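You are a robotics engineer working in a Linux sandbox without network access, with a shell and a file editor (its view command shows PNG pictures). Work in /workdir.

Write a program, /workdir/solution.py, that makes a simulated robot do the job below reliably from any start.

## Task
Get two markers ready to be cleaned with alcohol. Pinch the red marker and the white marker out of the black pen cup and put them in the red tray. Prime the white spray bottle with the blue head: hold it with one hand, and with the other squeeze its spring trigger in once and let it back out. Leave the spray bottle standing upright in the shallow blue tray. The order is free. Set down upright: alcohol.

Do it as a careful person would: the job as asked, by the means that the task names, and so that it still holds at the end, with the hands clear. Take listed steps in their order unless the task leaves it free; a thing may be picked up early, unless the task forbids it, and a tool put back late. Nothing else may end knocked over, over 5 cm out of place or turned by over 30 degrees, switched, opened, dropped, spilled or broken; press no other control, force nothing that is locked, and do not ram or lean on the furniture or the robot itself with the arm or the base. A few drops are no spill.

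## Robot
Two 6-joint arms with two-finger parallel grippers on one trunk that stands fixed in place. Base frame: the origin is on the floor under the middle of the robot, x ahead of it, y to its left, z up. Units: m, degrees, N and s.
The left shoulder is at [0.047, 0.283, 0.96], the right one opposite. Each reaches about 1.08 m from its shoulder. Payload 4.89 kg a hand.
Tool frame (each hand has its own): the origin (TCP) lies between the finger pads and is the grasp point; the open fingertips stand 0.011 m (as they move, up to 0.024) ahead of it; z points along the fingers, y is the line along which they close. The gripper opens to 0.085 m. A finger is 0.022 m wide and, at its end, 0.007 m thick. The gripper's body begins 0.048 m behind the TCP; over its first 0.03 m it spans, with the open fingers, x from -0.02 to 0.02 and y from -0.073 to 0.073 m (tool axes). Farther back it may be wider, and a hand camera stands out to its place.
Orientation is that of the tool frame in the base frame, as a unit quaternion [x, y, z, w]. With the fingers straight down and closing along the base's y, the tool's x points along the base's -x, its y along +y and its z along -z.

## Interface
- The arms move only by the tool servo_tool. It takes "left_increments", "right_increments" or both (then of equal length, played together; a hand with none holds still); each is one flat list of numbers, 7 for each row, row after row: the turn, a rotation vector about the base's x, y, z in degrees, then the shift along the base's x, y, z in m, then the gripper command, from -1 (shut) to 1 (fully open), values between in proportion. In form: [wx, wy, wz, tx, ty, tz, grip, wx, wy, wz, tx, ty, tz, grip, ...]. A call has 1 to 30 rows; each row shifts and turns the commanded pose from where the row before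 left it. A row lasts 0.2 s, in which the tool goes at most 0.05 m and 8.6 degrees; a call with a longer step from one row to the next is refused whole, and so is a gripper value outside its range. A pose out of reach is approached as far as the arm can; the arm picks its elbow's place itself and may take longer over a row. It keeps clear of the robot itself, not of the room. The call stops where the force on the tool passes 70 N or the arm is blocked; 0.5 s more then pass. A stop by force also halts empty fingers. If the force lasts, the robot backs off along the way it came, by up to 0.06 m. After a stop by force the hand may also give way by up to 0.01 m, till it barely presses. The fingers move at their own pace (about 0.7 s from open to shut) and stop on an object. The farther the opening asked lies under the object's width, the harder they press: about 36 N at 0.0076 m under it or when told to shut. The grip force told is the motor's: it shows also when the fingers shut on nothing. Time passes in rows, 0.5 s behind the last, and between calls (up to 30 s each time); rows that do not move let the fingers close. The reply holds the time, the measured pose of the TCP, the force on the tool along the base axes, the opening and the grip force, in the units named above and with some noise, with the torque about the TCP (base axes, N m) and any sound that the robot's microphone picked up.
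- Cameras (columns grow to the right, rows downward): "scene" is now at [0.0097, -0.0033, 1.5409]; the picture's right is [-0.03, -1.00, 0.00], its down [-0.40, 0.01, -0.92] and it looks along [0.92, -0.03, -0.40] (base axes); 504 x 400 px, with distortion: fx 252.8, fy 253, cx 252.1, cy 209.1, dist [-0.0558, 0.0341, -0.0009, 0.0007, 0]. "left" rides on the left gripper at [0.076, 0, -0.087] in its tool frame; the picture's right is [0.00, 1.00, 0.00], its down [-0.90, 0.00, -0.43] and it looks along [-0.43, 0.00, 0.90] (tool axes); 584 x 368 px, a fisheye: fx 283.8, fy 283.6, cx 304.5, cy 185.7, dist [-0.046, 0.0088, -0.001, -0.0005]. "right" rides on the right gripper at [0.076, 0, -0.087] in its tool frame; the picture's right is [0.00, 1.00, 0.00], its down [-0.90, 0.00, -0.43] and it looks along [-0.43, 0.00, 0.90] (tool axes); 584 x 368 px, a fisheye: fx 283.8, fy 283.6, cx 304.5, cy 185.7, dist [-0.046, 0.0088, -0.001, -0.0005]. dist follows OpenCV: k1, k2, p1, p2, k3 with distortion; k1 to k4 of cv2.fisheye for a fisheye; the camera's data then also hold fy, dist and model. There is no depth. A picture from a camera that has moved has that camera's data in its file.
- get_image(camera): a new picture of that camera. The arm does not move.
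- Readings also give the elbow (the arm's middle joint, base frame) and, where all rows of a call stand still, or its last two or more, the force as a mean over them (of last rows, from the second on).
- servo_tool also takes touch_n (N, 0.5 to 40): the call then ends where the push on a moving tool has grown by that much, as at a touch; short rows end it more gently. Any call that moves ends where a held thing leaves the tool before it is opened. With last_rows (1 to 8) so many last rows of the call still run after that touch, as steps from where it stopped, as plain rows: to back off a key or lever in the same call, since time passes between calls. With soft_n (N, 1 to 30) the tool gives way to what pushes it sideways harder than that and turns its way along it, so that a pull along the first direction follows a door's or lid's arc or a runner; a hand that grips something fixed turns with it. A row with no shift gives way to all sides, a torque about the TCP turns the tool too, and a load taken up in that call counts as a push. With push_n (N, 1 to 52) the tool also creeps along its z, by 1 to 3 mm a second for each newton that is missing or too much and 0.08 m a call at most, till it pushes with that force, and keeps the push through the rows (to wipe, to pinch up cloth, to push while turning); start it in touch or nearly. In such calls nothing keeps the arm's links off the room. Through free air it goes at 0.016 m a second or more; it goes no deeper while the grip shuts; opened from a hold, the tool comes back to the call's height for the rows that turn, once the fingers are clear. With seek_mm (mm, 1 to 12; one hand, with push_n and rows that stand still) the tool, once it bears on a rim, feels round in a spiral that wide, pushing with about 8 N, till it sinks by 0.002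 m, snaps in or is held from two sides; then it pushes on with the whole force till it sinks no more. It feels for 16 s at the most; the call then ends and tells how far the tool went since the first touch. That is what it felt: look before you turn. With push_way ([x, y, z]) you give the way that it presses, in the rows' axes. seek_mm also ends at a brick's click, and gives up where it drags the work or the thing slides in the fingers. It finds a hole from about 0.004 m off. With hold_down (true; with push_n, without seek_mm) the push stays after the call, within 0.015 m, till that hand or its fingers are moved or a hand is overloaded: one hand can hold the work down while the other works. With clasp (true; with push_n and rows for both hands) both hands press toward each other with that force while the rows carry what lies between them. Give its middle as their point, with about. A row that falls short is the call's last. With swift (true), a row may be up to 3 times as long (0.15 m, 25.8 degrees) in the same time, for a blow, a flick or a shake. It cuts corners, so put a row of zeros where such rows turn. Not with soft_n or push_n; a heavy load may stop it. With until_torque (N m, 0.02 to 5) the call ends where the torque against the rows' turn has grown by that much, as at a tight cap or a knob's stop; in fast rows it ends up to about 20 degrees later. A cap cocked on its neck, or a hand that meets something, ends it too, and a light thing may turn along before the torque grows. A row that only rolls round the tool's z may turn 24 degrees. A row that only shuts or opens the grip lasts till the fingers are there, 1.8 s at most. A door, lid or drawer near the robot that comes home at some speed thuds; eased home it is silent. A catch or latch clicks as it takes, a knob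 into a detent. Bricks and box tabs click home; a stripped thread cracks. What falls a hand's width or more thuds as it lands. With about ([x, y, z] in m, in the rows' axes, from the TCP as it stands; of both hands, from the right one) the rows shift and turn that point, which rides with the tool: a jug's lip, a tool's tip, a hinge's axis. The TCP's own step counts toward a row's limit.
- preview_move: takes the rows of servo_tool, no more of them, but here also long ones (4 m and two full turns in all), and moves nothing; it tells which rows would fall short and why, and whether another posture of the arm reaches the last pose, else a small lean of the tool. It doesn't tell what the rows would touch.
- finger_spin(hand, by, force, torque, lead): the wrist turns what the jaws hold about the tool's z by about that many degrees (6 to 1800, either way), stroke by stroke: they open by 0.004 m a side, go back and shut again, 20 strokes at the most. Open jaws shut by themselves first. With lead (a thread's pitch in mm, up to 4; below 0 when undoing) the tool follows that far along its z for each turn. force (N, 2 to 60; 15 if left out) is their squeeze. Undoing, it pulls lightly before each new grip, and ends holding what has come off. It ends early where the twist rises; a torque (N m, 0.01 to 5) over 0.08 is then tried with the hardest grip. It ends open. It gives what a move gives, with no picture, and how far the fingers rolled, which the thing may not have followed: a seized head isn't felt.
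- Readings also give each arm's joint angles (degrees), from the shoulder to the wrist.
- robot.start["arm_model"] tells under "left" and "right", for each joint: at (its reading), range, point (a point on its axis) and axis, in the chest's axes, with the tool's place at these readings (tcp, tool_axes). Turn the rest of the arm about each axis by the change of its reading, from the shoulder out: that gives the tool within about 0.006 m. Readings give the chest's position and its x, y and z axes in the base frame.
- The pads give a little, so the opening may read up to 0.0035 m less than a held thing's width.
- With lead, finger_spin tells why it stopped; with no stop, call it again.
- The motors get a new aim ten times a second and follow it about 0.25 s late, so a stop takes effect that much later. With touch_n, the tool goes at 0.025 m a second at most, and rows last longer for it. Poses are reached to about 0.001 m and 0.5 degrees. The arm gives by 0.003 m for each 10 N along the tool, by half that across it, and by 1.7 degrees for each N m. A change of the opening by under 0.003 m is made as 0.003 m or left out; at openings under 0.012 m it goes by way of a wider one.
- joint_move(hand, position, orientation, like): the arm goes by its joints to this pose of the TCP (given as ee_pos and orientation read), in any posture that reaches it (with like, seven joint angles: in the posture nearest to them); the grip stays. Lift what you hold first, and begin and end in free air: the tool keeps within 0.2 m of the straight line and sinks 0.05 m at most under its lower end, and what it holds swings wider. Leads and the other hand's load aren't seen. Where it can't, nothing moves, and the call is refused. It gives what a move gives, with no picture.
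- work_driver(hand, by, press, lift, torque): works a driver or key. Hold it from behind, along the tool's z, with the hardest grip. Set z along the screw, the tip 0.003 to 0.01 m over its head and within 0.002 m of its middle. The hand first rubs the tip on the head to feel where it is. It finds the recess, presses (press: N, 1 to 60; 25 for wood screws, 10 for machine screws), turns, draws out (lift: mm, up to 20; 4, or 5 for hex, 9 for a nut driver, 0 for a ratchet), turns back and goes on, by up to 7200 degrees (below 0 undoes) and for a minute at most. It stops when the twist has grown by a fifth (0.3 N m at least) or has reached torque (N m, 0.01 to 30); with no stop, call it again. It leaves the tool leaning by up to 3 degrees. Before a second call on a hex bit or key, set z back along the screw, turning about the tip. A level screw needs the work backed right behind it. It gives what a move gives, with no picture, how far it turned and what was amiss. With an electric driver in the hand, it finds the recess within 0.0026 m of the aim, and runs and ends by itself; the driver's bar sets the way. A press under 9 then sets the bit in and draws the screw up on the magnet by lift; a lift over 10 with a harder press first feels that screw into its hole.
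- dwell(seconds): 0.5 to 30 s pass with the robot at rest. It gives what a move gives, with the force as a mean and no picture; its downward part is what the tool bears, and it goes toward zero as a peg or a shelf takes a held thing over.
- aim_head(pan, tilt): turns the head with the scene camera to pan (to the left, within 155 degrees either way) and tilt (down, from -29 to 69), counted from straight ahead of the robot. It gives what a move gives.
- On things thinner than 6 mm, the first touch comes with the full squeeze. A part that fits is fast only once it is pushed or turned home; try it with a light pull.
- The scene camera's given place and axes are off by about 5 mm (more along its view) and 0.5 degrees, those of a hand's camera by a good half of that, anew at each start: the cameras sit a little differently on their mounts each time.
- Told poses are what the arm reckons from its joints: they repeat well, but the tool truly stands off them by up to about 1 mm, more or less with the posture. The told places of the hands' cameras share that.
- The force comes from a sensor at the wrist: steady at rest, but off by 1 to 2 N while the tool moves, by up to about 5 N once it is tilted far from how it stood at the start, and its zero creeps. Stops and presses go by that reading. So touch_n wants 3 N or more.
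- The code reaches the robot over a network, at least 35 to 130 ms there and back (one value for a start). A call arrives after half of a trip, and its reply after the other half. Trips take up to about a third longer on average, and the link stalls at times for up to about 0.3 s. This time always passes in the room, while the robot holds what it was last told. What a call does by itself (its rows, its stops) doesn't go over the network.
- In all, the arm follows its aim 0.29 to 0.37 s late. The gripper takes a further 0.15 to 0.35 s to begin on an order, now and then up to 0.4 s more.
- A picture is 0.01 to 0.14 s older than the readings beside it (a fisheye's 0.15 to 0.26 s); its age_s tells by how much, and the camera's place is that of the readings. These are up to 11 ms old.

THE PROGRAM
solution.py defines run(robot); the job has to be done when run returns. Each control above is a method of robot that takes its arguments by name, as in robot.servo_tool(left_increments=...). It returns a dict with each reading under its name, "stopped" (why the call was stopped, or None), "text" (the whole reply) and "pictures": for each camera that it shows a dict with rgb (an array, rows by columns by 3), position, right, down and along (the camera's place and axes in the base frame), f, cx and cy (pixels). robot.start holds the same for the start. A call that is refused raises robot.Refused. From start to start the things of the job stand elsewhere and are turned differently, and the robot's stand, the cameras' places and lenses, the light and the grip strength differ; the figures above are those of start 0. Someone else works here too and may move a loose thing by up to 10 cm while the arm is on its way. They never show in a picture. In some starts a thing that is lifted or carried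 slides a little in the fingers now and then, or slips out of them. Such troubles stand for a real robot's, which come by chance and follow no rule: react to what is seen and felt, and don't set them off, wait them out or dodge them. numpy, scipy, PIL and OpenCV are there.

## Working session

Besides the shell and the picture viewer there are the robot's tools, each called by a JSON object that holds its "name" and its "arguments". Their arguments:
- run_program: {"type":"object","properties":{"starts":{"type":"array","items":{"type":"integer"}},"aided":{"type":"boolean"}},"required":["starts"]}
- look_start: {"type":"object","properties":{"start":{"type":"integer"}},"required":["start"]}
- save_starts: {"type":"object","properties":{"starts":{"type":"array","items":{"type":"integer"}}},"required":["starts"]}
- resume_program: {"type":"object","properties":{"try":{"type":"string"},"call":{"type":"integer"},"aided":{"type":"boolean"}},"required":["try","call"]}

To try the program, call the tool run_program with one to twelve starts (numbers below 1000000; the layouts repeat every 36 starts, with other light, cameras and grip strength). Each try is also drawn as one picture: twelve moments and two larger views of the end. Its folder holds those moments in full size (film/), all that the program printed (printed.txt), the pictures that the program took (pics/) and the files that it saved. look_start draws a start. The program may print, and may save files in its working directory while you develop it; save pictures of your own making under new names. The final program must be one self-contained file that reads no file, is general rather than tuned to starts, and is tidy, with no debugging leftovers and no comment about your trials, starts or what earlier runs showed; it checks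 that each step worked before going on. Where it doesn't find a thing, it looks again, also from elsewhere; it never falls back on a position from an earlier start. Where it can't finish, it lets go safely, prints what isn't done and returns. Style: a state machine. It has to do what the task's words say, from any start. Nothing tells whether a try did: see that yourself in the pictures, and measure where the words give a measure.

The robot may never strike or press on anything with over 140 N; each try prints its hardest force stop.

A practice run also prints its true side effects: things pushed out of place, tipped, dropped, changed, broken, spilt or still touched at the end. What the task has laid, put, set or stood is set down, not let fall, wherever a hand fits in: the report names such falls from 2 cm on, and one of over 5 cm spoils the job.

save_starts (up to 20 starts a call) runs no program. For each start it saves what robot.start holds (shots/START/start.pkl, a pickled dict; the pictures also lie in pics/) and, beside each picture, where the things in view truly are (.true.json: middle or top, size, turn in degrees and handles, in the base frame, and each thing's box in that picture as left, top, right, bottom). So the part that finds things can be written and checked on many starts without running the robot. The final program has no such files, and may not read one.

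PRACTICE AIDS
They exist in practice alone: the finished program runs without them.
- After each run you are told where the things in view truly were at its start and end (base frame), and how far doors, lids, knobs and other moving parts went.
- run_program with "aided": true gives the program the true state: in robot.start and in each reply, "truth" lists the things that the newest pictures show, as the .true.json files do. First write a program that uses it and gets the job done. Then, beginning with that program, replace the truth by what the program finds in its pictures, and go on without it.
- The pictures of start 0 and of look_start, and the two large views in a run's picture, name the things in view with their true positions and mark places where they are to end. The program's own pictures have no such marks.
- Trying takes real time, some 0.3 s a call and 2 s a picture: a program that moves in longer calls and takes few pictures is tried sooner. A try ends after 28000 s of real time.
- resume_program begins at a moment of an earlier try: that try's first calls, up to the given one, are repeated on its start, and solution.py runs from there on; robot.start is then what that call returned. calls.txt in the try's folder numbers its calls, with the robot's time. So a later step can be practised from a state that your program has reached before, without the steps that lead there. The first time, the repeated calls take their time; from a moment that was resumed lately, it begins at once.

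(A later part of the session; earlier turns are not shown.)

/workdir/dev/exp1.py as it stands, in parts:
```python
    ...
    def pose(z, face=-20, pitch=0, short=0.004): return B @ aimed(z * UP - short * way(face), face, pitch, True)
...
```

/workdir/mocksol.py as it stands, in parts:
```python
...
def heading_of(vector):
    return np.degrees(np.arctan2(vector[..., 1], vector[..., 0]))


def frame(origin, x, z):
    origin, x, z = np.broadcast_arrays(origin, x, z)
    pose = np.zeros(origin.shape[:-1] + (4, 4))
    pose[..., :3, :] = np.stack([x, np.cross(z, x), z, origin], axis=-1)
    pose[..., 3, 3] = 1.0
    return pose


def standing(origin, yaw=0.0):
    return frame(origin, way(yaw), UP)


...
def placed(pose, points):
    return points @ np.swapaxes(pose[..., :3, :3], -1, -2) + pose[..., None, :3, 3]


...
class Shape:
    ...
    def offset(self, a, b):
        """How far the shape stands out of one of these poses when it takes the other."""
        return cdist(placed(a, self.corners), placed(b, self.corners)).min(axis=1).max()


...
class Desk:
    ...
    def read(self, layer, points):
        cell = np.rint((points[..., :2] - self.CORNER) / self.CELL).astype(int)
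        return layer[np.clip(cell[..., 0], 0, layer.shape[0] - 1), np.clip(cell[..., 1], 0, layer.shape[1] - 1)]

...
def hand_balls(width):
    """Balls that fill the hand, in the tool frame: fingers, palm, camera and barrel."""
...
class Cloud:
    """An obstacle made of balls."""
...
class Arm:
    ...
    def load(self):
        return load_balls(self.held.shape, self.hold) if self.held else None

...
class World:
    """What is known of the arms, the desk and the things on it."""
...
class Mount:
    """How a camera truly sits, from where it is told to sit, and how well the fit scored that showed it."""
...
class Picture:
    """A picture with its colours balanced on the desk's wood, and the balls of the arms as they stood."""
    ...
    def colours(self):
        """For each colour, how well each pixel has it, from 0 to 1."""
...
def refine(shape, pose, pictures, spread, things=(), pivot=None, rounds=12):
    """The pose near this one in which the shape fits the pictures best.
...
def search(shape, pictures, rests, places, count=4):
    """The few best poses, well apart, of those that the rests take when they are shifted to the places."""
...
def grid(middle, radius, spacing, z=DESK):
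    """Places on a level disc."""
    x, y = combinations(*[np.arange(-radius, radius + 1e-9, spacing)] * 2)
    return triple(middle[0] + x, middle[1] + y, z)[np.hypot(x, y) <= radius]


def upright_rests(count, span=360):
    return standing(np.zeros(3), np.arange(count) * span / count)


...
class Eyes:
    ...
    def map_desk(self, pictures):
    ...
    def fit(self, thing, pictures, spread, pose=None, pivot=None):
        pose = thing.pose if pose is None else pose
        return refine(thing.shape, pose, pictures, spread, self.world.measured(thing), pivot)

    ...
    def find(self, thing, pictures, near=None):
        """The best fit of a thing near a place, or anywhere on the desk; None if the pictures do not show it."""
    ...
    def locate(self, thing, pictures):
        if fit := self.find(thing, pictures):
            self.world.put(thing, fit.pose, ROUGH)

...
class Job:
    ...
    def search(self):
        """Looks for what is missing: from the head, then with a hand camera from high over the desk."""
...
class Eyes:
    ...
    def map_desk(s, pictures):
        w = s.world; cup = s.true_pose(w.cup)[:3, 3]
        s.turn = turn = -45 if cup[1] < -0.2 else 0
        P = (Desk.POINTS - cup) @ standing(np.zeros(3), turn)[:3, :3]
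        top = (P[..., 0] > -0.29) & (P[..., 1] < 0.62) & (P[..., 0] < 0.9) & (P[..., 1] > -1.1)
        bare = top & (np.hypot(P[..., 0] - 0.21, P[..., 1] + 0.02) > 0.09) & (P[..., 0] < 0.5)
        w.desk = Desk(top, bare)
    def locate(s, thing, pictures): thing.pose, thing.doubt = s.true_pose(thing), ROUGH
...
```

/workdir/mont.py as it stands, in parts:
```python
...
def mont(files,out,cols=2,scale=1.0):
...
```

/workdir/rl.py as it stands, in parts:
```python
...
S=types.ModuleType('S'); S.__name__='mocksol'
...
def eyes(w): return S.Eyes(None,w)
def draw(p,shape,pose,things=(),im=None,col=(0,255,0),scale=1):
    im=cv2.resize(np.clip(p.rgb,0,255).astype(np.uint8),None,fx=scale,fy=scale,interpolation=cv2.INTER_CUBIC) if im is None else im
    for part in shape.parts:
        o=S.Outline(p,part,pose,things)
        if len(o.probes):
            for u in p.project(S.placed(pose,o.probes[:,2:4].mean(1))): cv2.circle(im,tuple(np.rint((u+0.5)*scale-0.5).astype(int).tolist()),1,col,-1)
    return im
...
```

{"name": "run_program", "arguments": {"starts": [99,100,101,102,103,104,105,106,107,108,109,110]}}

```text
start 99: the program ran to its end; ended at 545 s after 187 calls; force stops 0; side effects: none; picture: runs/025_start99/film.png
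truly, at the start (base frame, m): alcohol sprayer middle [0.994, -0.221, 1.156], turned -72.0 degrees; alcohol sprayer trigger middle [0.985, -0.193, 1.217], turned to -0.0 degrees (shut 0.0, open 20.0); drip tray top [0.675, -0.125, 1.054], turned 42.0 degrees; marker pen middle [0.824, 0.13, 1.129], turned 0.0 degrees; red tray middle [0.61, 0.336, 1.067], turned 51.0 degrees; marker pen middle [0.803, 0.142, 1.129], turned 0.0 degrees; wet resin figure middle [0.631, -0.165, 1.08], turned -138.0 degrees; drip tray middle [0.675, -0.125, 1.062], turned 42.0 degrees; wet resin figure middle [0.705, -0.098, 1.08], turned -138.0 degrees; pen cup middle [0.81, 0.13, 1.097], turned 0.0 degrees
truly, at the end (base frame, m): alcohol sprayer middle [0.663, -0.125, 1.16], turned -56.0 degrees; alcohol sprayer trigger middle [0.646, -0.1, 1.221], turned to -0.0 degrees (shut 0.0, open 20.0); drip tray top [0.675, -0.125, 1.054], turned 42.0 degrees; marker pen middle [0.595, 0.35, 1.061], turned 142.0 degrees; red tray middle [0.61, 0.336, 1.067], turned 51.0 degrees; marker pen middle [0.622, 0.327, 1.061], turned -41.0 degrees
truly, parts that move: alcohol sprayer trigger turns from 0 (shut) to 20 (open) degrees: -0 at the start, -0 to 20 on the way, -0 at the end
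Both markers lie in the red tray, and the primed spray bottle stands in the blue tray.

start 100: the program ran to its end; ended at 536 s after 184 calls; force stops 0; side effects: none; picture: runs/025_start100/film.png
truly, at the start (base frame, m): alcohol sprayer middle [1.02, -0.145, 1.156], turned -78.0 degrees; drip tray top [0.69, -0.309, 1.054], turned 138.0 degrees; marker pen middle [0.774, 0.13, 1.129], turned 0.0 degrees; red tray middle [0.852, 0.509, 1.067], turned 111.0 degrees; marker pen middle [0.753, 0.142, 1.129], turned 0.0 degrees
truly, at the end (base frame, m): alcohol sprayer middle [0.703, -0.311, 1.16], turned -140.0 degrees; alcohol sprayer trigger middle [0.726, -0.292, 1.221], turned to -0.0 degrees (shut 0.0, open 20.0); drip tray top [0.69, -0.309, 1.054], turned 138.0 degrees; marker pen middle [0.87, 0.516, 1.061], turned 23.0 degrees; red tray middle [0.852, 0.509, 1.067], turned 111.0 degrees; marker pen middle [0.832, 0.503, 1.061], turned -160.0 degrees
truly, parts that move: alcohol sprayer trigger turns from 0 (shut) to 20 (open) degrees: -0 at the start, -0 to 20 on the way, -0 at the end
Both markers lie in the red tray, and the primed spray bottle stands in the blue tray.

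start 101: the program ran to its end; ended at 811 s after 257 calls; force stops 0; side effects: none; picture: runs/025_start101/film.png
truly, at the start (base frame, m): alcohol sprayer middle [0.762, -0.055, 1.156], turned 142.0 degrees; alcohol sprayer trigger middle [0.786, -0.073, 1.217], turned to -0.0 degrees (shut 0.0, open 20.0); drip tray top [0.928, -0.327, 1.054], turned -133.0 degrees; marker pen middle [0.774, 0.18, 1.129], turned 0.0 degrees; red tray middle [0.649, 0.497, 1.067], turned -50.0 degrees; marker pen middle [0.753, 0.192, 1.129], turned 0.0 degrees; pen cup middle [0.76, 0.18, 1.097], turned 0.0 degrees
truly, at the end (base frame, m): alcohol sprayer middle [0.941, -0.327, 1.16], turned 129.0 degrees; alcohol sprayer trigger middle [0.96, -0.35, 1.221], turned to -0.0 degrees (shut 0.0, open 20.0); drip tray top [0.928, -0.327, 1.054], turned -133.0 degrees; marker pen middle [0.633, 0.484, 1.061], turned -142.0 degrees; red tray middle [0.649, 0.497, 1.067], turned -50.0 degrees; marker pen middle [0.659, 0.507, 1.061], turned 40.0 degrees
truly, parts that move: alcohol sprayer trigger turns from 0 (shut) to 20 (open) degrees: -0 at the start, -0 to 20 on the way, -0 at the end
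PUT_ASIDE: the bottle had to be put back
PUT_ASIDE: the bottle had to be put back
Both markers lie in the red tray, and the primed spray bottle stands in the blue tray.

start 102: the program ran to its end; ended at 566 s after 186 calls; force stops 0; side effects: none; picture: runs/025_start102/film.png
truly, at the start (base frame, m): alcohol sprayer middle [1.044, -0.159, 1.156], turned 71.0 degrees; alcohol sprayer trigger middle [1.034, -0.187, 1.217], turned to -0.0 degrees (shut 0.0, open 20.0); drip tray top [0.67, -0.383, 1.054], turned 80.0 degrees; marker pen middle [0.824, 0.13, 1.129], turned 0.0 degrees; red tray middle [0.925, 0.455, 1.067], turned -105.0 degrees; marker pen middle [0.803, 0.142, 1.129], turned 0.0 degrees
truly, at the end (base frame, m): alcohol sprayer middle [0.678, -0.396, 1.16], turned 163.0 degrees; alcohol sprayer trigger middle [0.707, -0.404, 1.221], turned to -0.0 degrees (shut 0.0, open 20.0); drip tray top [0.67, -0.383, 1.054], turned 80.0 degrees; marker pen middle [0.94, 0.449, 1.061], turned 166.0 degrees; red tray middle [0.92, 0.456, 1.067], turned -105.0 degrees; marker pen middle [0.901, 0.459, 1.061], turned -19.0 degrees
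truly, parts that move: alcohol sprayer trigger turns from 0 (shut) to 20 (open) degrees: -0 at the start, -0 to 20 on the way, -0 at the end
Both markers lie in the red tray, and the primed spray bottle stands in the blue tray.

start 103: the program ran to its end; ended at 436 s after 149 calls; force stops 0; side effects: none; picture: runs/025_start103/film.png
truly, at the start (base frame, m): alcohol sprayer middle [0.885, -0.135, 1.156], turned 178.0 degrees; drip tray top [0.807, -0.311, 1.054], turned 74.0 degrees; marker pen middle [0.824, 0.13, 1.129], turned 0.0 degrees; red tray middle [0.874, 0.364, 1.067], turned -136.0 degrees; marker pen middle [0.803, 0.142, 1.129], turned 0.0 degrees
truly, at the end (base frame, m): alcohol sprayer middle [0.813, -0.326, 1.16], turned 164.0 degrees; alcohol sprayer trigger middle [0.842, -0.334, 1.221], turned to -0.0 degrees (shut 0.0, open 20.0); drip tray top [0.807, -0.311, 1.054], turned 74.0 degrees; marker pen middle [0.884, 0.353, 1.061], turned 138.0 degrees; red tray middle [0.874, 0.364, 1.067], turned -136.0 degrees; marker pen middle [0.857, 0.381, 1.061], turned -47.0 degrees
truly, parts that move: alcohol sprayer trigger turns from 0 (shut) to 20 (open) degrees: -0 at the start, -0 to 20 on the way, -0 at the end
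Both markers lie in the red tray, and the primed spray bottle stands in the blue tray.

start 104: the program ran to its end; ended at 1011 s after 302 calls; force stops 0; side effects: none; picture: runs/025_start104/film.png
truly, at the start (base frame, m): alcohol sprayer middle [0.676, -0.159, 1.156], turned -121.0 degrees; alcohol sprayer trigger middle [0.691, -0.133, 1.217], turned to -0.0 degrees (shut 0.0, open 20.0); drip tray top [0.784, -0.477, 1.054], turned -52.0 degrees; marker pen middle [0.774, 0.08, 1.129], turned 0.0 degrees; red tray middle [0.797, 0.379, 1.067], turned -107.0 degrees; marker pen middle [0.753, 0.092, 1.129], turned 0.0 degrees; pen cup middle [0.76, 0.08, 1.097], turned 0.0 degrees
truly, at the end (base frame, m): alcohol sprayer middle [0.77, -0.478, 1.16], turned 45.0 degrees; alcohol sprayer trigger middle [0.749, -0.499, 1.221], turned to -0.0 degrees (shut 0.0, open 20.0); drip tray top [0.784, -0.477, 1.054], turned -52.0 degrees; marker pen middle [0.775, 0.384, 1.061], turned 167.0 degrees; red tray middle [0.797, 0.379, 1.067], turned -107.0 degrees; marker pen middle [0.811, 0.373, 1.061], turned -18.0 degrees
truly, parts that move: alcohol sprayer trigger turns from 0 (shut) to 20 (open) degrees: -0 at the start, -0 to 20 on the way, -0 at the end
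STAND_BOTTLE: the spray bottle slipped out of the right hand
TAKE_BOTTLE: there is no way to grip the bottle
TAKE_BOTTLE: there is no way to grip the bottle
TAKE_BOTTLE: there is no way to grip the bottle
TAKE_BOTTLE: there is no way to grip the bottle
Both markers lie in the red tray, and the primed spray bottle stands in the blue tray.

start 105: the program ran to its end; ended at 724 s after 235 calls; force stops 0; side effects: none; picture: runs/025_start105/film.png
truly, at the start (base frame, m): alcohol sprayer middle [0.995, -0.18, 1.156], turned 87.0 degrees; alcohol sprayer trigger middle [0.993, -0.21, 1.217], turned to -0.0 degrees (shut 0.0, open 20.0); drip tray top [0.693, -0.291, 1.054], turned -129.0 degrees; marker pen middle [0.824, 0.13, 1.129], turned 0.0 degrees; red tray middle [1.006, 0.425, 1.067], turned 61.0 degrees; marker pen middle [0.803, 0.142, 1.129], turned 0.0 degrees; wet resin figure middle [0.668, -0.322, 1.08], turned 51.0 degrees
truly, at the end (base frame, m): alcohol sprayer middle [0.704, -0.29, 1.16], turned 133.0 degrees; alcohol sprayer trigger middle [0.724, -0.312, 1.221], turned to -0.0 degrees (shut 0.0, open 20.0); drip tray top [0.693, -0.291, 1.054], turned -129.0 degrees; marker pen middle [1.017, 0.414, 1.061], turned -42.0 degrees; red tray middle [1.006, 0.425, 1.067], turned 62.0 degrees; marker pen middle [0.987, 0.437, 1.061], turned 140.0 degrees
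truly, parts that move: alcohol sprayer trigger turns from 0 (shut) to 20 (open) degrees: -0 at the start, -0 to 20 on the way, -0 at the end
LAY_MARKER: there is no way to lay the marker in the tray
Both markers lie in the red tray, and the primed spray bottle stands in the blue tray.

start 106: the program ran to its end; ended at 535 s after 175 calls; force stops 0; side effects: none; picture: runs/025_start106/film.png
truly, at the start (base frame, m): alcohol sprayer middle [0.854, -0.179, 1.156], turned 22.0 degrees; alcohol sprayer trigger middle [0.827, -0.191, 1.217], turned to -0.0 degrees (shut 0.0, open 20.0); marker pen middle [0.874, 0.18, 1.129], turned 0.0 degrees; red tray middle [0.747, 0.445, 1.067], turned -152.0 degrees; marker pen middle [0.853, 0.192, 1.129], turned 0.0 degrees
truly, at the end (base frame, m): alcohol sprayer middle [0.904, -0.432, 1.16], turned -109.0 degrees; alcohol sprayer trigger middle [0.913, -0.404, 1.221], turned to -0.0 degrees (shut 0.0, open 20.0); drip tray top [0.909, -0.443, 1.054], turned -19.0 degrees; marker pen middle [0.757, 0.425, 1.061], turned -63.0 degrees; red tray middle [0.747, 0.445, 1.067], turned -152.0 degrees; marker pen middle [0.739, 0.457, 1.061], turned -64.0 degrees
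truly, parts that move: alcohol sprayer trigger turns from 0 (shut) to 20 (open) degrees: -0 at the start, -0 to 20 on the way, -0 at the end
Both markers lie in the red tray, and the primed spray bottle stands in the blue tray.

start 107: the program ran to its end; ended at 555 s after 185 calls; force stops 0; side effects: none; picture: runs/025_start107/film.png
truly, at the start (base frame, m): alcohol sprayer middle [0.991, -0.094, 1.156], turned -64.0 degrees; alcohol sprayer trigger middle [0.978, -0.067, 1.217], turned to -0.0 degrees (shut 0.0, open 20.0); drip tray top [0.597, -0.298, 1.054], turned -153.0 degrees; marker pen middle [0.774, 0.18, 1.129], turned 0.0 degrees; red tray middle [0.809, 0.522, 1.067], turned -98.0 degrees; marker pen middle [0.753, 0.192, 1.129], turned 0.0 degrees; wet resin figure middle [0.561, -0.316, 1.08], turned 27.0 degrees; drip tray middle [0.597, -0.298, 1.062], turned -153.0 degrees; wet resin figure middle [0.651, -0.271, 1.08], turned 27.0 degrees; pen cup middle [0.76, 0.18, 1.097], turned 0.0 degrees
truly, at the end (base frame, m): alcohol sprayer middle [0.604, -0.287, 1.16], turned -64.0 degrees; alcohol sprayer trigger middle [0.591, -0.26, 1.221], turned to -0.0 degrees (shut 0.0, open 20.0); drip tray top [0.597, -0.298, 1.054], turned -153.0 degrees; marker pen middle [0.787, 0.524, 1.061], turned 176.0 degrees; red tray middle [0.809, 0.522, 1.067], turned -98.0 degrees; marker pen middle [0.83, 0.52, 1.061], turned -9.0 degrees; wet resin figure middle [0.561, -0.316, 1.08], turned 27.0 degrees
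truly, parts that move: alcohol sprayer trigger turns from 0 (shut) to 20 (open) degrees: -0 at the start, -0 to 20 on the way, -0 at the end
Both markers lie in the red tray, and the primed spray bottle stands in the blue tray.

start 108: the program ran to its end; ended at 434 s after 152 calls; force stops 0; side effects: none; picture: runs/025_start108/film.png
truly, at the start (base frame, m): alcohol sprayer middle [0.686, 0.008, 1.156], turned 61.0 degrees; alcohol sprayer trigger middle [0.672, -0.018, 1.217], turned to -0.0 degrees (shut 0.0, open 20.0); drip tray top [0.688, -0.376, 1.054], turned -63.0 degrees; marker pen middle [0.824, 0.13, 1.129], turned 0.0 degrees; red tray middle [0.914, 0.451, 1.067], turned 163.0 degrees; marker pen middle [0.803, 0.142, 1.129], turned 0.0 degrees; wet resin figure middle [0.661, -0.322, 1.08], turned 117.0 degrees
truly, at the end (base frame, m): alcohol sprayer middle [0.672, -0.372, 1.16], turned 20.0 degrees; alcohol sprayer trigger middle [0.644, -0.382, 1.221], turned to -0.0 degrees (shut 0.0, open 20.0); drip tray top [0.688, -0.376, 1.054], turned -63.0 degrees; marker pen middle [0.919, 0.476, 1.061], turned -109.0 degrees; red tray middle [0.914, 0.451, 1.067], turned 163.0 degrees; marker pen middle [0.905, 0.431, 1.061], turned -108.0 degrees
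truly, parts that move: alcohol sprayer trigger turns from 0 (shut) to 20 (open) degrees: -0 at the start, -0 to 20 on the way, -0 at the end
Both markers lie in the red tray, and the primed spray bottle stands in the blue tray.

start 109: the program ran to its end; ended at 465 s after 153 calls; force stops 0; side effects: none; picture: runs/025_start109/film.png
truly, at the start (base frame, m): alcohol sprayer middle [0.926, -0.051, 1.156], turned 44.0 degrees; alcohol sprayer trigger middle [0.905, -0.072, 1.217], turned to -0.0 degrees (shut 0.0, open 20.0); drip tray top [0.695, -0.234, 1.054], turned 47.0 degrees; marker pen middle [0.824, 0.08, 1.129], turned 0.0 degrees; red tray middle [0.855, 0.287, 1.067], turned 155.0 degrees; marker pen middle [0.803, 0.092, 1.129], turned 0.0 degrees; wet resin figure middle [0.654, -0.278, 1.08], turned -133.0 degrees; drip tray middle [0.695, -0.234, 1.062], turned 47.0 degrees; wet resin figure middle [0.722, -0.205, 1.08], turned -133.0 degrees
truly, at the end (base frame, m): alcohol sprayer middle [0.666, -0.228, 1.16], turned -28.0 degrees; alcohol sprayer trigger middle [0.639, -0.214, 1.221], turned to -0.0 degrees (shut 0.0, open 20.0); drip tray top [0.695, -0.234, 1.054], turned 47.0 degrees; marker pen middle [0.848, 0.273, 1.061], turned 145.0 degrees; red tray middle [0.855, 0.288, 1.067], turned 155.0 degrees; marker pen middle [0.864, 0.308, 1.061], turned -116.0 degrees
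truly, parts that move: alcohol sprayer trigger turns from 0 (shut) to 20 (open) degrees: -0 at the start, -0 to 20 on the way, -0 at the end
Both markers lie in the red tray, and the primed spray bottle stands in the blue tray.

start 110: the program ran to its end; ended at 904 s after 316 calls; force stops 0; side effects: none; picture: runs/025_start110/film.png
truly, at the start (base frame, m): alcohol sprayer middle [0.904, 0.023, 1.156], turned 115.0 degrees; alcohol sprayer trigger middle [0.917, -0.004, 1.217], turned to -0.0 degrees (shut 0.0, open 20.0); drip tray top [0.717, -0.282, 1.054], turned 128.0 degrees; marker pen middle [0.824, 0.18, 1.129], turned 0.0 degrees; red tray middle [0.634, 0.419, 1.067], turned -145.0 degrees; marker pen middle [0.803, 0.192, 1.129], turned 0.0 degrees; wet resin figure middle [0.693, -0.25, 1.08], turned -52.0 degrees; pen cup middle [0.81, 0.18, 1.097], turned 0.0 degrees
truly, at the end (base frame, m): alcohol sprayer middle [0.73, -0.284, 1.16], turned -143.0 degrees; alcohol sprayer trigger middle [0.754, -0.266, 1.221], turned to -0.0 degrees (shut 0.0, open 20.0); drip tray top [0.717, -0.282, 1.054], turned 128.0 degrees; marker pen middle [0.626, 0.433, 1.061], turned 125.0 degrees; red tray middle [0.634, 0.419, 1.067], turned -145.0 degrees; marker pen middle [0.648, 0.396, 1.061], turned 124.0 degrees
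truly, parts that move: alcohol sprayer trigger turns from 0 (shut) to 20 (open) degrees: -0 at the start, -0 to 20 on the way, -0 at the end
LAY_MARKER: the white marker touched something above the floor of the red tray
MEASURE: the red marker is not where it should be
MEASURE: the red marker is not where it should be
MEASURE: the red marker is not where it should be
SEARCH: nowhere to be seen: the red marker
MEASURE: the red marker is not where it should be
MEASURE: the red marker is not where it should be
SEARCH: nowhere to be seen: the red marker
Not done: the red marker is not in the red tray.
```

View /workdir/runs/025_start110/film.png

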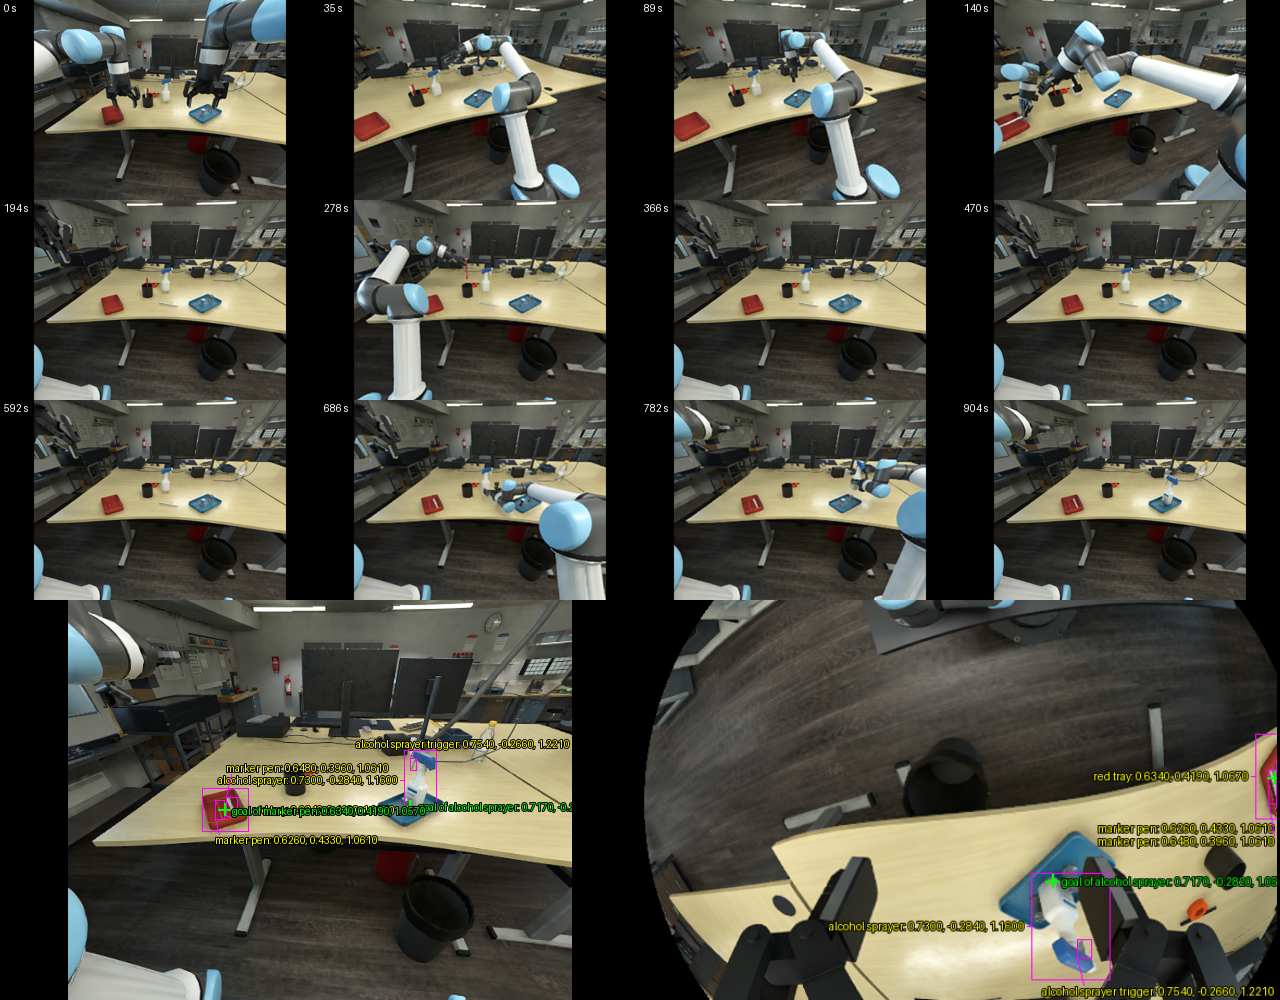

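```bash
cd /workdir && ls runs/025_start110/pics | grep png | tr '\n' ' '; echo; sed -n 30,110p runs/025_start110/calls.txt | cut -c1-110 | awk '{printf "%s | ", $0; if(NR%2==0) print ""}' | head -50; cat mont.py; cat rl.py
```

```text
000_left.png 000_right.png 000_scene.png 005_scene.png 007_scene.png 009_scene.png 012_right.png 014_right.png 018_right.png 022_left.png 025_left.png 027_left.png 032_right.png 034_right.png 038_right.png 041_right.png 044_right.png 046_right.png 052_left.png 060_right.png 061_left.png 068_scene.png 070_right.png 071_left.png 086_scene.png 089_left.png 092_left.png 094_left.png 098_right.png 100_right.png 103_right.png 106_right.png 108_right.png 112_right.png 117_left.png 128_right.png 129_left.png 139_scene.png 142_left.png 144_left.png 146_left.png 149_left.png 151_left.png 153_left.png 157_scene.png 159_left.png 161_left.png 163_left.png 165_left.png 168_left.png 171_scene.png 173_left.png 175_left.png 177_left.png 179_left.png 182_left.png 185_scene.png 187_left.png 189_left.png 191_left.png 193_left.png 195_left.png 199_right.png 202_scene.png 204_left.png 206_left.png 208_left.png 211_scene.png 213_left.png 215_left.png 217_left.png 219_left.png 223_right.png 225_right.png 228_right.png 232_scene.png 234_left.png 236_left.png 238_left.png 240_left.png 242_left.png 246_right.png 249_scene.png 252_left.png 259_right.png 260_left.png 270_scene.png 273_left.png 275_left.png 278_left.png 284_right.png 289_left.png 290_right.png 302_scene.png 304_right.png 306_right.png 308_right.png 310_right.png 322_left.png 323_right.png 334_left.png 335_right.png 345_scene.png 347_right.png 350_right.png 355_right.png 
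30 83.9 s get_image | 31 88.7 s servo_tool | 
32 88.8 s get_image | 33 93.7 s servo_tool | 
34 93.8 s get_image | 35 98.6 s servo_tool | 
36 98.7 s get_image | 37 105.0 s servo_tool | 
38 107.9 s servo_tool | 39 113.5 s servo_tool | 
40 113.7 s get_image | 41 117.6 s servo_tool | 
42 120.3 s servo_tool | 43 123.9 s servo_tool | 
44 129.2 s servo_tool | 45 135.4 s servo_tool | 
46 135.5 s get_image | 47 135.6 s get_image | 
48 140.3 s servo_tool | 49 143.9 s servo_tool | 
50 148.9 s servo_tool | 51 150.3 s aim_head | 
52 150.4 s get_image | 53 156.2 s servo_tool | 
54 156.3 s get_image | 55 156.4 s get_image | 
56 163.9 s servo_tool | 57 167.0 s servo_tool | 
58 171.2 s servo_tool | 59 175.3 s servo_tool | 
60 178.1 s servo_tool | 61 180.6 s servo_tool | 
62 182.4 s servo_tool | 63 185.0 s servo_tool | 
64 187.3 s servo_tool | 65 192.6 s servo_tool | 
66 193.8 s aim_head | 67 193.8 s get_image | 
68 197.4 s servo_tool | 69 201.2 s servo_tool | 
70 201.4 s get_image | 71 205.0 s servo_tool | 
72 205.2 s get_image | 73 209.9 s servo_tool | 
74 210.0 s get_image | 75 216.7 s servo_tool | 
76 221.7 s servo_tool | 77 221.8 s get_image | 
78 226.3 s servo_tool | 79 226.4 s get_image | 
80 231.8 s servo_tool | 81 232.0 s get_image | 
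82 235.8 s servo_tool | 83 238.8 s servo_tool | 
84 238.9 s get_image | 85 243.0 s servo_tool | 
86 243.1 s get_image | 87 247.9 s servo_tool | 
88 252.5 s servo_tool | 89 252.6 s get_image | 
90 259.1 s servo_tool | 91 262.1 s servo_tool | 
92 267.1 s servo_tool | 93 267.2 s get_image | 
94 271.3 s servo_tool | 95 274.4 s servo_tool | 
96 277.9 s servo_tool | 97 284.8 s servo_tool | 
98 287.0 s servo_tool | 99 291.4 s servo_tool | 
100 295.7 s servo_tool | 101 298.5 s servo_tool | 
102 298.6 s get_image | 103 298.7 s get_image | 
104 303.6 s servo_tool | 105 306.1 s servo_tool | 
106 307.9 s servo_tool | 107 310.4 s servo_tool | 
108 312.8 s servo_tool | 109 317.2 s servo_tool | 
110 323.6 s servo_tool | import sys
from PIL import Image, ImageDraw
def mont(files,out,cols=2,scale=1.0):
    ims=[Image.open(f).convert('RGB') if isinstance(f,str) else Image.fromarray(f) for f in files]
    w=max(i.width for i in ims); h=max(i.height for i in ims)
    W=Image.new('RGB',(w*cols,h*((len(ims)+cols-1)//cols)))
    for k,i in enumerate(ims):
        W.paste(i,(w*(k%cols),h*(k//cols)))
        if isinstance(files[k],str): ImageDraw.Draw(W).text((w*(k%cols)+3,h*(k//cols)+3),files[k].split('/')[-1],fill=(255,255,0))
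    if scale!=1: W=W.resize((int(W.width*scale),int(W.height*scale)),Image.LANCZOS)
    W.save(out)
if __name__=='__main__':
    mont(sys.argv[4:],sys.argv[1],int(sys.argv[2]),float(sys.argv[3]))
"""replay lab for the dev build's state files"""
import glob, pickle, re, types, numpy as np, cv2
from mont import mont
S=types.ModuleType('S'); S.__name__='mocksol'
exec(compile(''.join(open(f'/workdir/{f}.py').read() for f in ['src/a_head','src/b_arm','src/c_world','src/d_plan','src/e_drive','src/f_sight','dev/logged']),'S','exec'),S.__dict__)
np.set_printoptions(precision=3,suppress=True,linewidth=200)
def run_dir(r): return glob.glob(f'/workdir/runs/{r}')[0]
def state(r,n): return pickle.load(open(f'{run_dir(r)}/state_{n:03d}.pkl','rb'))
def world(s):
    w=S.World()
    for t in [*w.fixtures,*w.markers]: t.pose=s['things'][t.name]; t.doubt=s['doubts'][t.name]
    w.figures=[S.Thing('figure',S.FIGURE,p) for p in s.get('figures',[])] or [S.Thing('figure',S.FIGURE,S.standing(np.array([*t['centre'][:2],1.054]))) for t in s['seen'].get('wet resin figure',[])]
    for a in w.arms:
        d=s['arms'][a.name]; a.joints,a.pose,a.width,a.hold=d['joints'],d['pose'],d['width'],d['hold']
        a.held=next((t for t in [*w.fixtures,*w.markers] if t.name==d['held']),None)
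    return w
def pic(s):
    m=S.Mount(); m.offset=s['mount']
    return S.Picture(s['pic'],m,[S.Arm(n).cloud(a['joints'],a['width']) for n,a in s['arms'].items()])
def eyes(w): return S.Eyes(None,w)
def draw(p,shape,pose,things=(),im=None,col=(0,255,0),scale=1):
    im=cv2.resize(np.clip(p.rgb,0,255).astype(np.uint8),None,fx=scale,fy=scale,interpolation=cv2.INTER_CUBIC) if im is None else im
    for part in shape.parts:
        o=S.Outline(p,part,pose,things)
        if len(o.probes):
            for u in p.project(S.placed(pose,o.probes[:,2:4].mean(1))): cv2.circle(im,tuple(np.rint((u+0.5)*scale-0.5).astype(int).tolist()),1,col,-1)
    return im
def crop(p,shape,pose,things=(),size=400,extra=(),zoom=1.4):
    uv=p.project(S.placed(pose,shape.corners)); uv=uv[uv[:,0]!=-9]; c=(uv.max(0)+uv.min(0))/2; h=max((uv.max(0)-uv.min(0)).max()/2*zoom,20)
    sc=size/2/h; im=draw(p,shape,pose,things,scale=sc)
    for sh,po,col in extra: draw(p,sh,po,things,im,col,sc)
    return cv2.getRectSubPix(im,(size,size),tuple(((c+0.5)*sc).tolist()))
def raw(s): return np.asarray(s['pic']['rgb'],np.uint8)
```

```bash
cd /workdir/runs/025_start110/pics && python3 /workdir/mont.py /workdir/v.png 3 0.9 142_left.png 144_left.png 146_left.png 149_left.png 060_right.png 061_left.png; cat 142_left.json | head -c 900; ls | head -8
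```

```text
{"position": [0.5858, 0.0622, 1.2942], "right": [0.4997, 0.8662, -0.0037], "down": [0.7096, -0.4068, 0.5754], "along": [0.4968, -0.2902, -0.8179], "f": 283.8, "cx": 304.5, "cy": 185.7, "fy": 283.6, "dist": [-0.046, 0.0088, -0.001, -0.0005], "model": "fisheye", "age_s": 0.238}000_left.json
000_left.png
000_right.json
000_right.png
000_scene.json
000_scene.png
005_scene.json
005_scene.png
```

View /workdir/v.png

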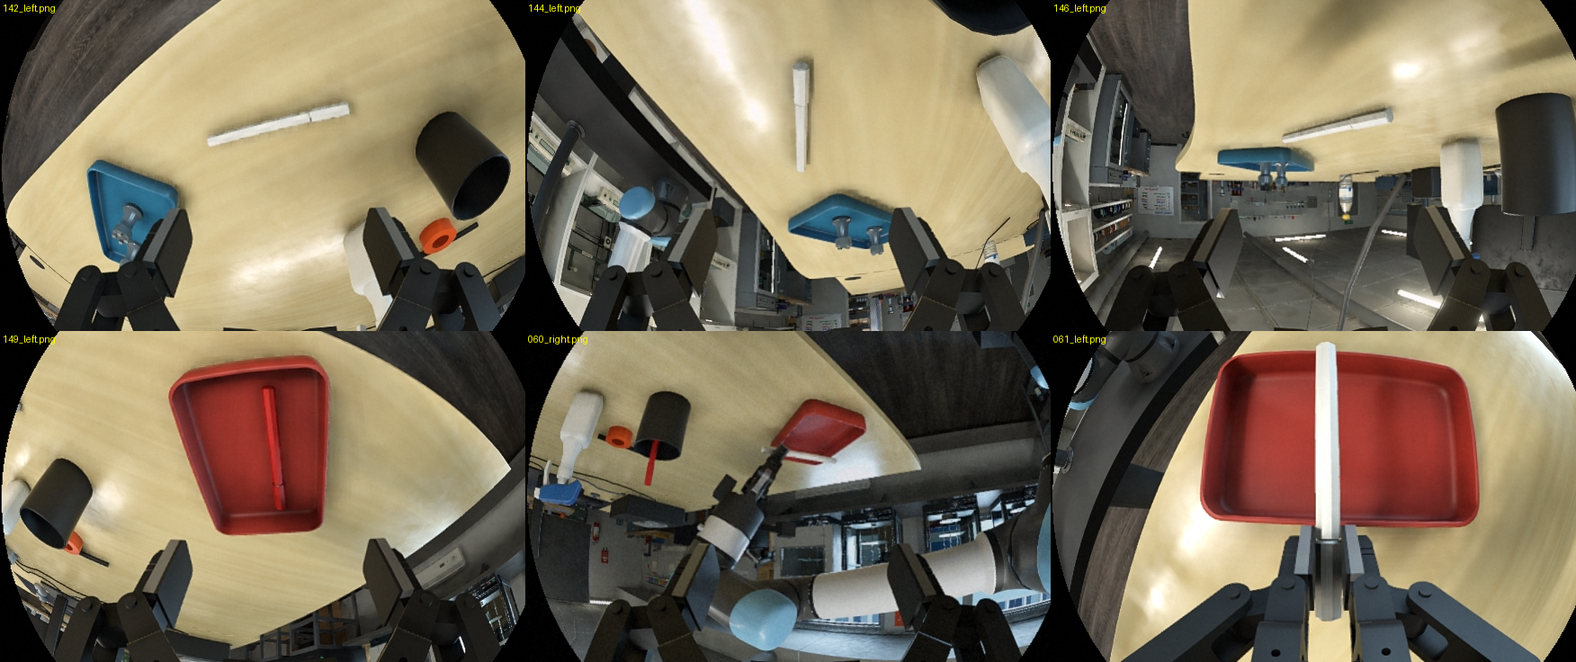

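```bash
cd /workdir && cat > fp.py <<'E'
"""replay from the pics of a final-build run (no arm clouds but the fingers)"""
from rl import *
import json
from PIL import Image
def fpic(r,name,mount=None):
    f=f'/workdir/runs/{r}/pics/{name}'
    d=json.load(open(f+'.json')); d['rgb']=np.asarray(Image.open(f+'.png').convert('RGB'))
    cl=S.Cloud(np.array([[0,0,-5.]]),np.array([0.01]))
    if d['model']=='fisheye':
        view=S.frame(*(np.array(d[k]) for k in ('position','right','along')))
        c=S.frame(S.CAMERA_AT,np.array([0,1.,0]),np.array([-np.sin(np.radians(25.5)),0,np.cos(np.radians(25.5))]))
        tool=view@np.linalg.inv(c); h=S.hand_balls(S.OPEN); cl=S.Cloud(S.placed(tool,h[:,:3]),h[:,3])
    return S.Picture(d,mount or S.Mount(),[cl])
def fworld(r):
    w=S.World(); e=eyes(w); e.map_desk([fpic(r,n) for n in ('005_scene','007_scene','009_scene')]); return w,e
E
cat > t.py <<'E'
from fp import *
r='025_start110'; w,e=fworld(r)
sc=[fpic(r,n) for n in ('005_scene','007_scene','009_scene')]
e.locate(w.red_tray,sc); print(w.red_tray.place,S.heading_of(w.red_tray.pose[:3,0]))
ps=[fpic(r,n) for n in ('022_left','025_left','027_left')]
f=e.find(w.red_tray,ps,w.red_tray.place); print(f.score,f.shown,f.pose[:3,3],S.heading_of(f.pose[:3,0]))
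true=S.standing(np.array([0.634,0.419,1.05]),-145)
g=e.fit(w.red_tray,ps,S.FLAT,true); print(g.score,g.shown,g.pose[:3,3],S.heading_of(g.pose[:3,0]))
mont([draw(p,w.red_tray.shape,f.pose,()) for p in ps]+[np.uint8(255*np.dstack([p.colours['red']]*3)) for p in ps],'v.png',3,0.9)
E
python3 t.py
```

```text
[0.637 0.423 1.05 ] 35.10944088311725
0.7676575 1.0 [0.634 0.418 1.05 ] 35.324068380155744
0.7643998 1.0 [0.634 0.418 1.05 ] -144.67131603172527
```

View /workdir/v.png

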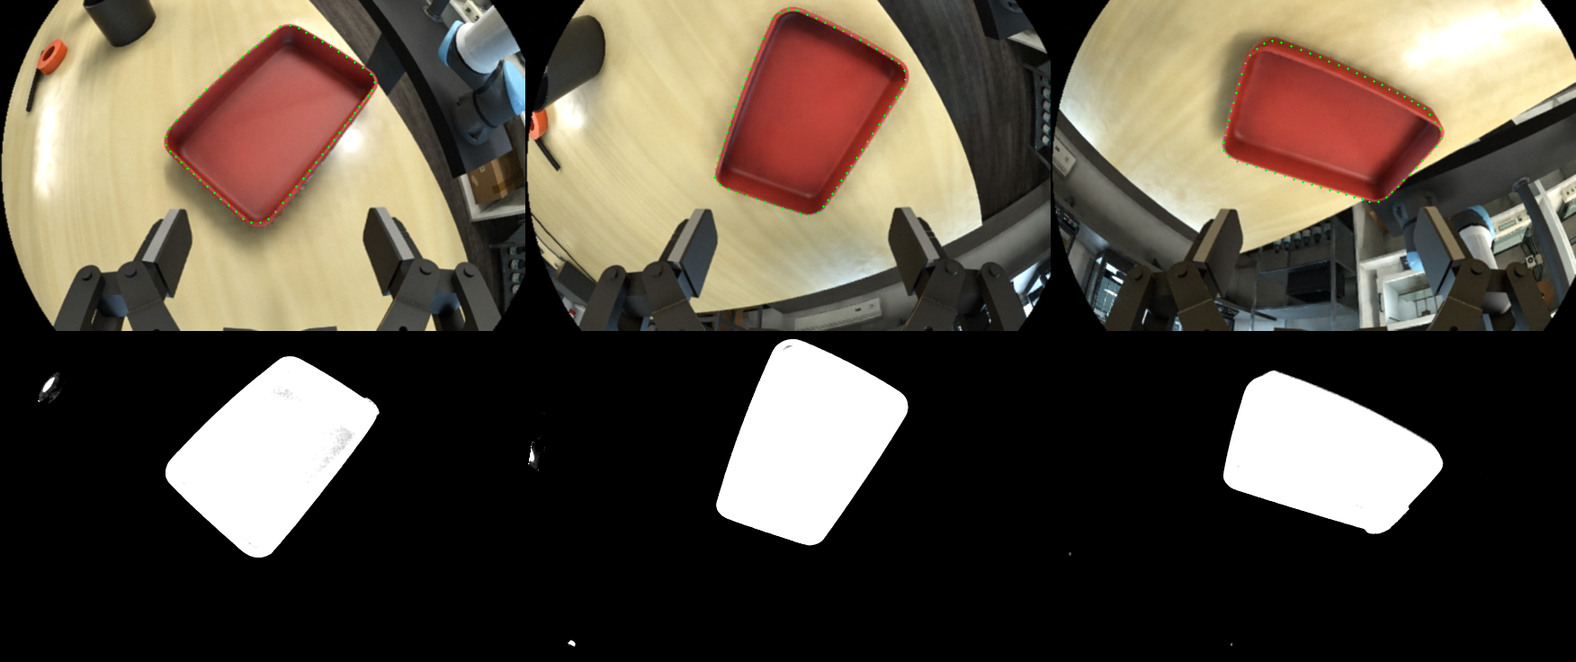

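```bash
cd /workdir && cat > t.py <<'E'
from fp import *
r='025_start110'; w,e=fworld(r)
true=S.standing(np.array([0.634,0.419,1.05]),-145)
c=S.frame(S.CAMERA_AT,np.array([0,1.,0]),np.array([-np.sin(np.radians(25.5)),0,np.cos(np.radians(25.5))]))
for n in ('052_left','061_left','071_left','129_left','260_left'):
    p=fpic(r,n); tool=p.view@np.linalg.inv(c); print(n,tool[:3,3],'x',tool[:3,0],'z',tool[:3,2],'y heading',S.heading_of(tool[:3,1]))
ps=[fpic(r,n) for n in ('060_right','061_left','071_left','070_right','128_right','129_left')]
mont([draw(p,w.red_tray.shape,true,None) for p in ps],'v.png',3,0.9)
E
python3 t.py; sed -n 44,50p runs/025_start110/calls.txt
```

```text
052_left [0.74  0.229 1.211] x [-0.436  0.251 -0.864] z [ 0.75  -0.43  -0.503] y heading 60.15349778822783
061_left [0.673 0.346 1.136] x [-0.527  0.69   0.497] z [-0.297  0.399 -0.868] y heading 37.20564035595841
071_left [0.673 0.346 1.165] x [-0.523  0.688  0.504] z [-0.304  0.401 -0.864] y heading 37.237753567526674
129_left [0.664 0.461 1.136] x [-0.709 -0.5    0.497] z [-0.403 -0.291 -0.868] y heading 125.35251386585024
260_left [0.651 0.399 1.137] x [-0.819 -0.573 -0.018] z [ 0.015  0.01  -1.   ] y heading 124.95352980250657
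44 129.2 s servo_tool
45 135.4 s servo_tool
46 135.5 s get_image
47 135.6 s get_image
48 140.3 s servo_tool
49 143.9 s servo_tool
50 148.9 s servo_tool
```

View /workdir/v.png

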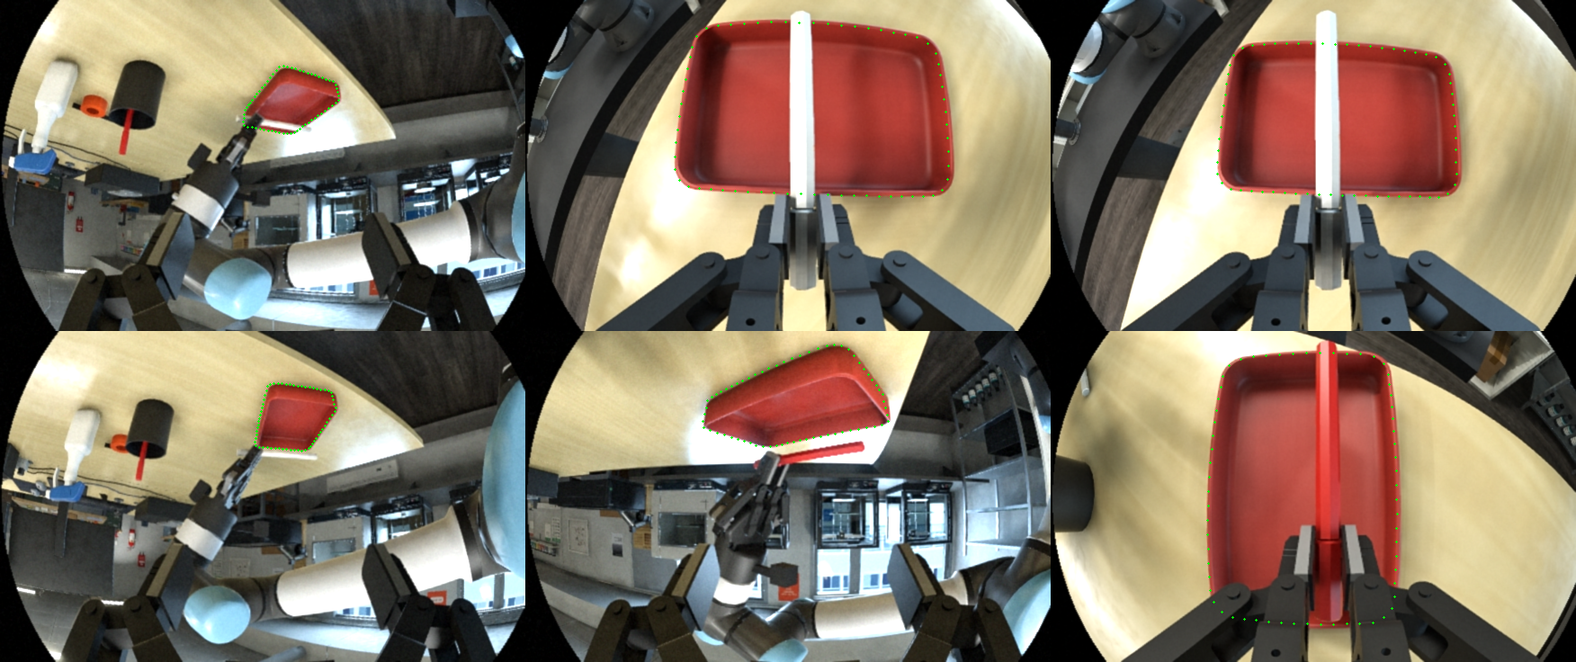

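```bash
cd /workdir && cat >> fp.py <<'E'
CAM=S.frame(S.CAMERA_AT,np.array([0,1.,0]),np.array([-np.sin(np.radians(25.5)),0,np.cos(np.radians(25.5))]))
def calib(p):
    tool=p.told@np.linalg.inv(CAM); m=p.mount
    if m.score<S.CALIBRATED:
        view=p.view; fit=S.refine(S.PADS,tool,[p],S.ON_MOUNT,None,view,rounds=16)
        if fit.score>max(m.score,S.SURE):
            m.offset=np.linalg.inv(p.told)@tool@np.linalg.inv(fit.pose)@view; m.score=fit.score
    return p
E
cat > t.py <<'E'
from fp import *
r='025_start110'; w,e=fworld(r)
sc=[fpic(r,n) for n in ('005_scene','007_scene','009_scene')]
e.locate(w.red_tray,sc); print(w.red_tray.place,S.heading_of(w.red_tray.pose[:3,0]))
m=S.Mount()
ps=[calib(fpic(r,n,m)) for n in ('022_left','025_left','027_left')]
print(m.score,m.offset[:3,3])
places=S.grid(w.red_tray.place,S.NEAR,0.005); places=places[w.desk.read(w.desk.beyond,places)<0]
for pose in S.search(w.red_tray.shape,ps,S.upright_rests(15,180),places):
    f=e.fit(w.red_tray,ps,S.FLAT,pose); print(pose[:3,3],S.heading_of(pose[:3,0]),'->',f.score,f.shown,f.pose[:3,3],S.heading_of(f.pose[:3,0]))
p=fpic(r,'060_right')
for yaw in (35,91,103,115,127,139,163):
    f=e.fit(w.red_tray,[p],S.FLAT,S.standing(np.array([0.634,0.419,1.05]),yaw)); print(yaw,f.score,f.shown,f.pose[:3,3],S.heading_of(f.pose[:3,0]))
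E
python3 t.py; python3 mont.py v.png 3 0.9 runs/025_start110/pics/{012_right,014_right,018_right,032_right,034_right,038_right}.png
```

```text
[0.637 0.423 1.05 ] 35.10944088311725
0.79570156 [-0.002 -0.     0.003]
[0.682 0.408 1.05 ] 119.99999999999999 -> 0.32683536 0.9270833333333334 [0.683 0.409 1.05 ] 124.94525452262091
[0.622 0.368 1.05 ] 119.99999999999999 -> 0.33416253 0.9270833333333334 [0.627 0.37  1.05 ] 127.08406877001052
[0.627 0.373 1.05 ] 132.0 -> 0.33458215 0.9270833333333334 [0.627 0.37  1.05 ] 127.2639274959292
[0.687 0.413 1.05 ] 132.0 -> 0.32683346 0.9270833333333334 [0.683 0.409 1.05 ] 124.97038069100778
35 0.78280073 1.0 [0.631 0.425 1.05 ] 35.7404722080404
91 0.78278494 1.0 [0.631 0.425 1.05 ] 35.66978247899262
103 0.21755359 1.0 [0.627 0.433 1.05 ] 89.34119552866724
115 0.33193445 1.0 [0.61  0.408 1.05 ] 125.57242856639483
127 0.46484518 1.0 [0.629 0.382 1.05 ] 127.93859167969936
139 0.46269044 1.0 [0.629 0.382 1.05 ] 129.79066351221124
163 0.24379297 1.0 [0.625 0.423 1.05 ] 177.8463521521195
```

```bash
cd /workdir && cat > t.py <<'E'
from fp import *
r='025_start110'; w,e=fworld(r)
d=w.desk
print(d.read(d.beyond,np.array([0.634,0.419,1.05])))
im=np.zeros(d.beyond.shape+(3,),np.uint8); im[d.beyond<0]=(90,90,90); im[d.room>0]=(220,200,120)
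c=np.rint((np.array([0.634,0.419])-d.CORNER)/d.CELL).astype(int); im[c[0]-1:c[0]+2,c[1]-1:c[1]+2]=(255,0,0)
im=cv2.resize(im[::-1,::-1][:170],None,fx=3,fy=3,interpolation=cv2.INTER_NEAREST)
mont([im,'runs/025_start110/pics/005_scene.png'],'v.png',2,1)
E
python3 t.py
```

```text
0.028284271247461905
```

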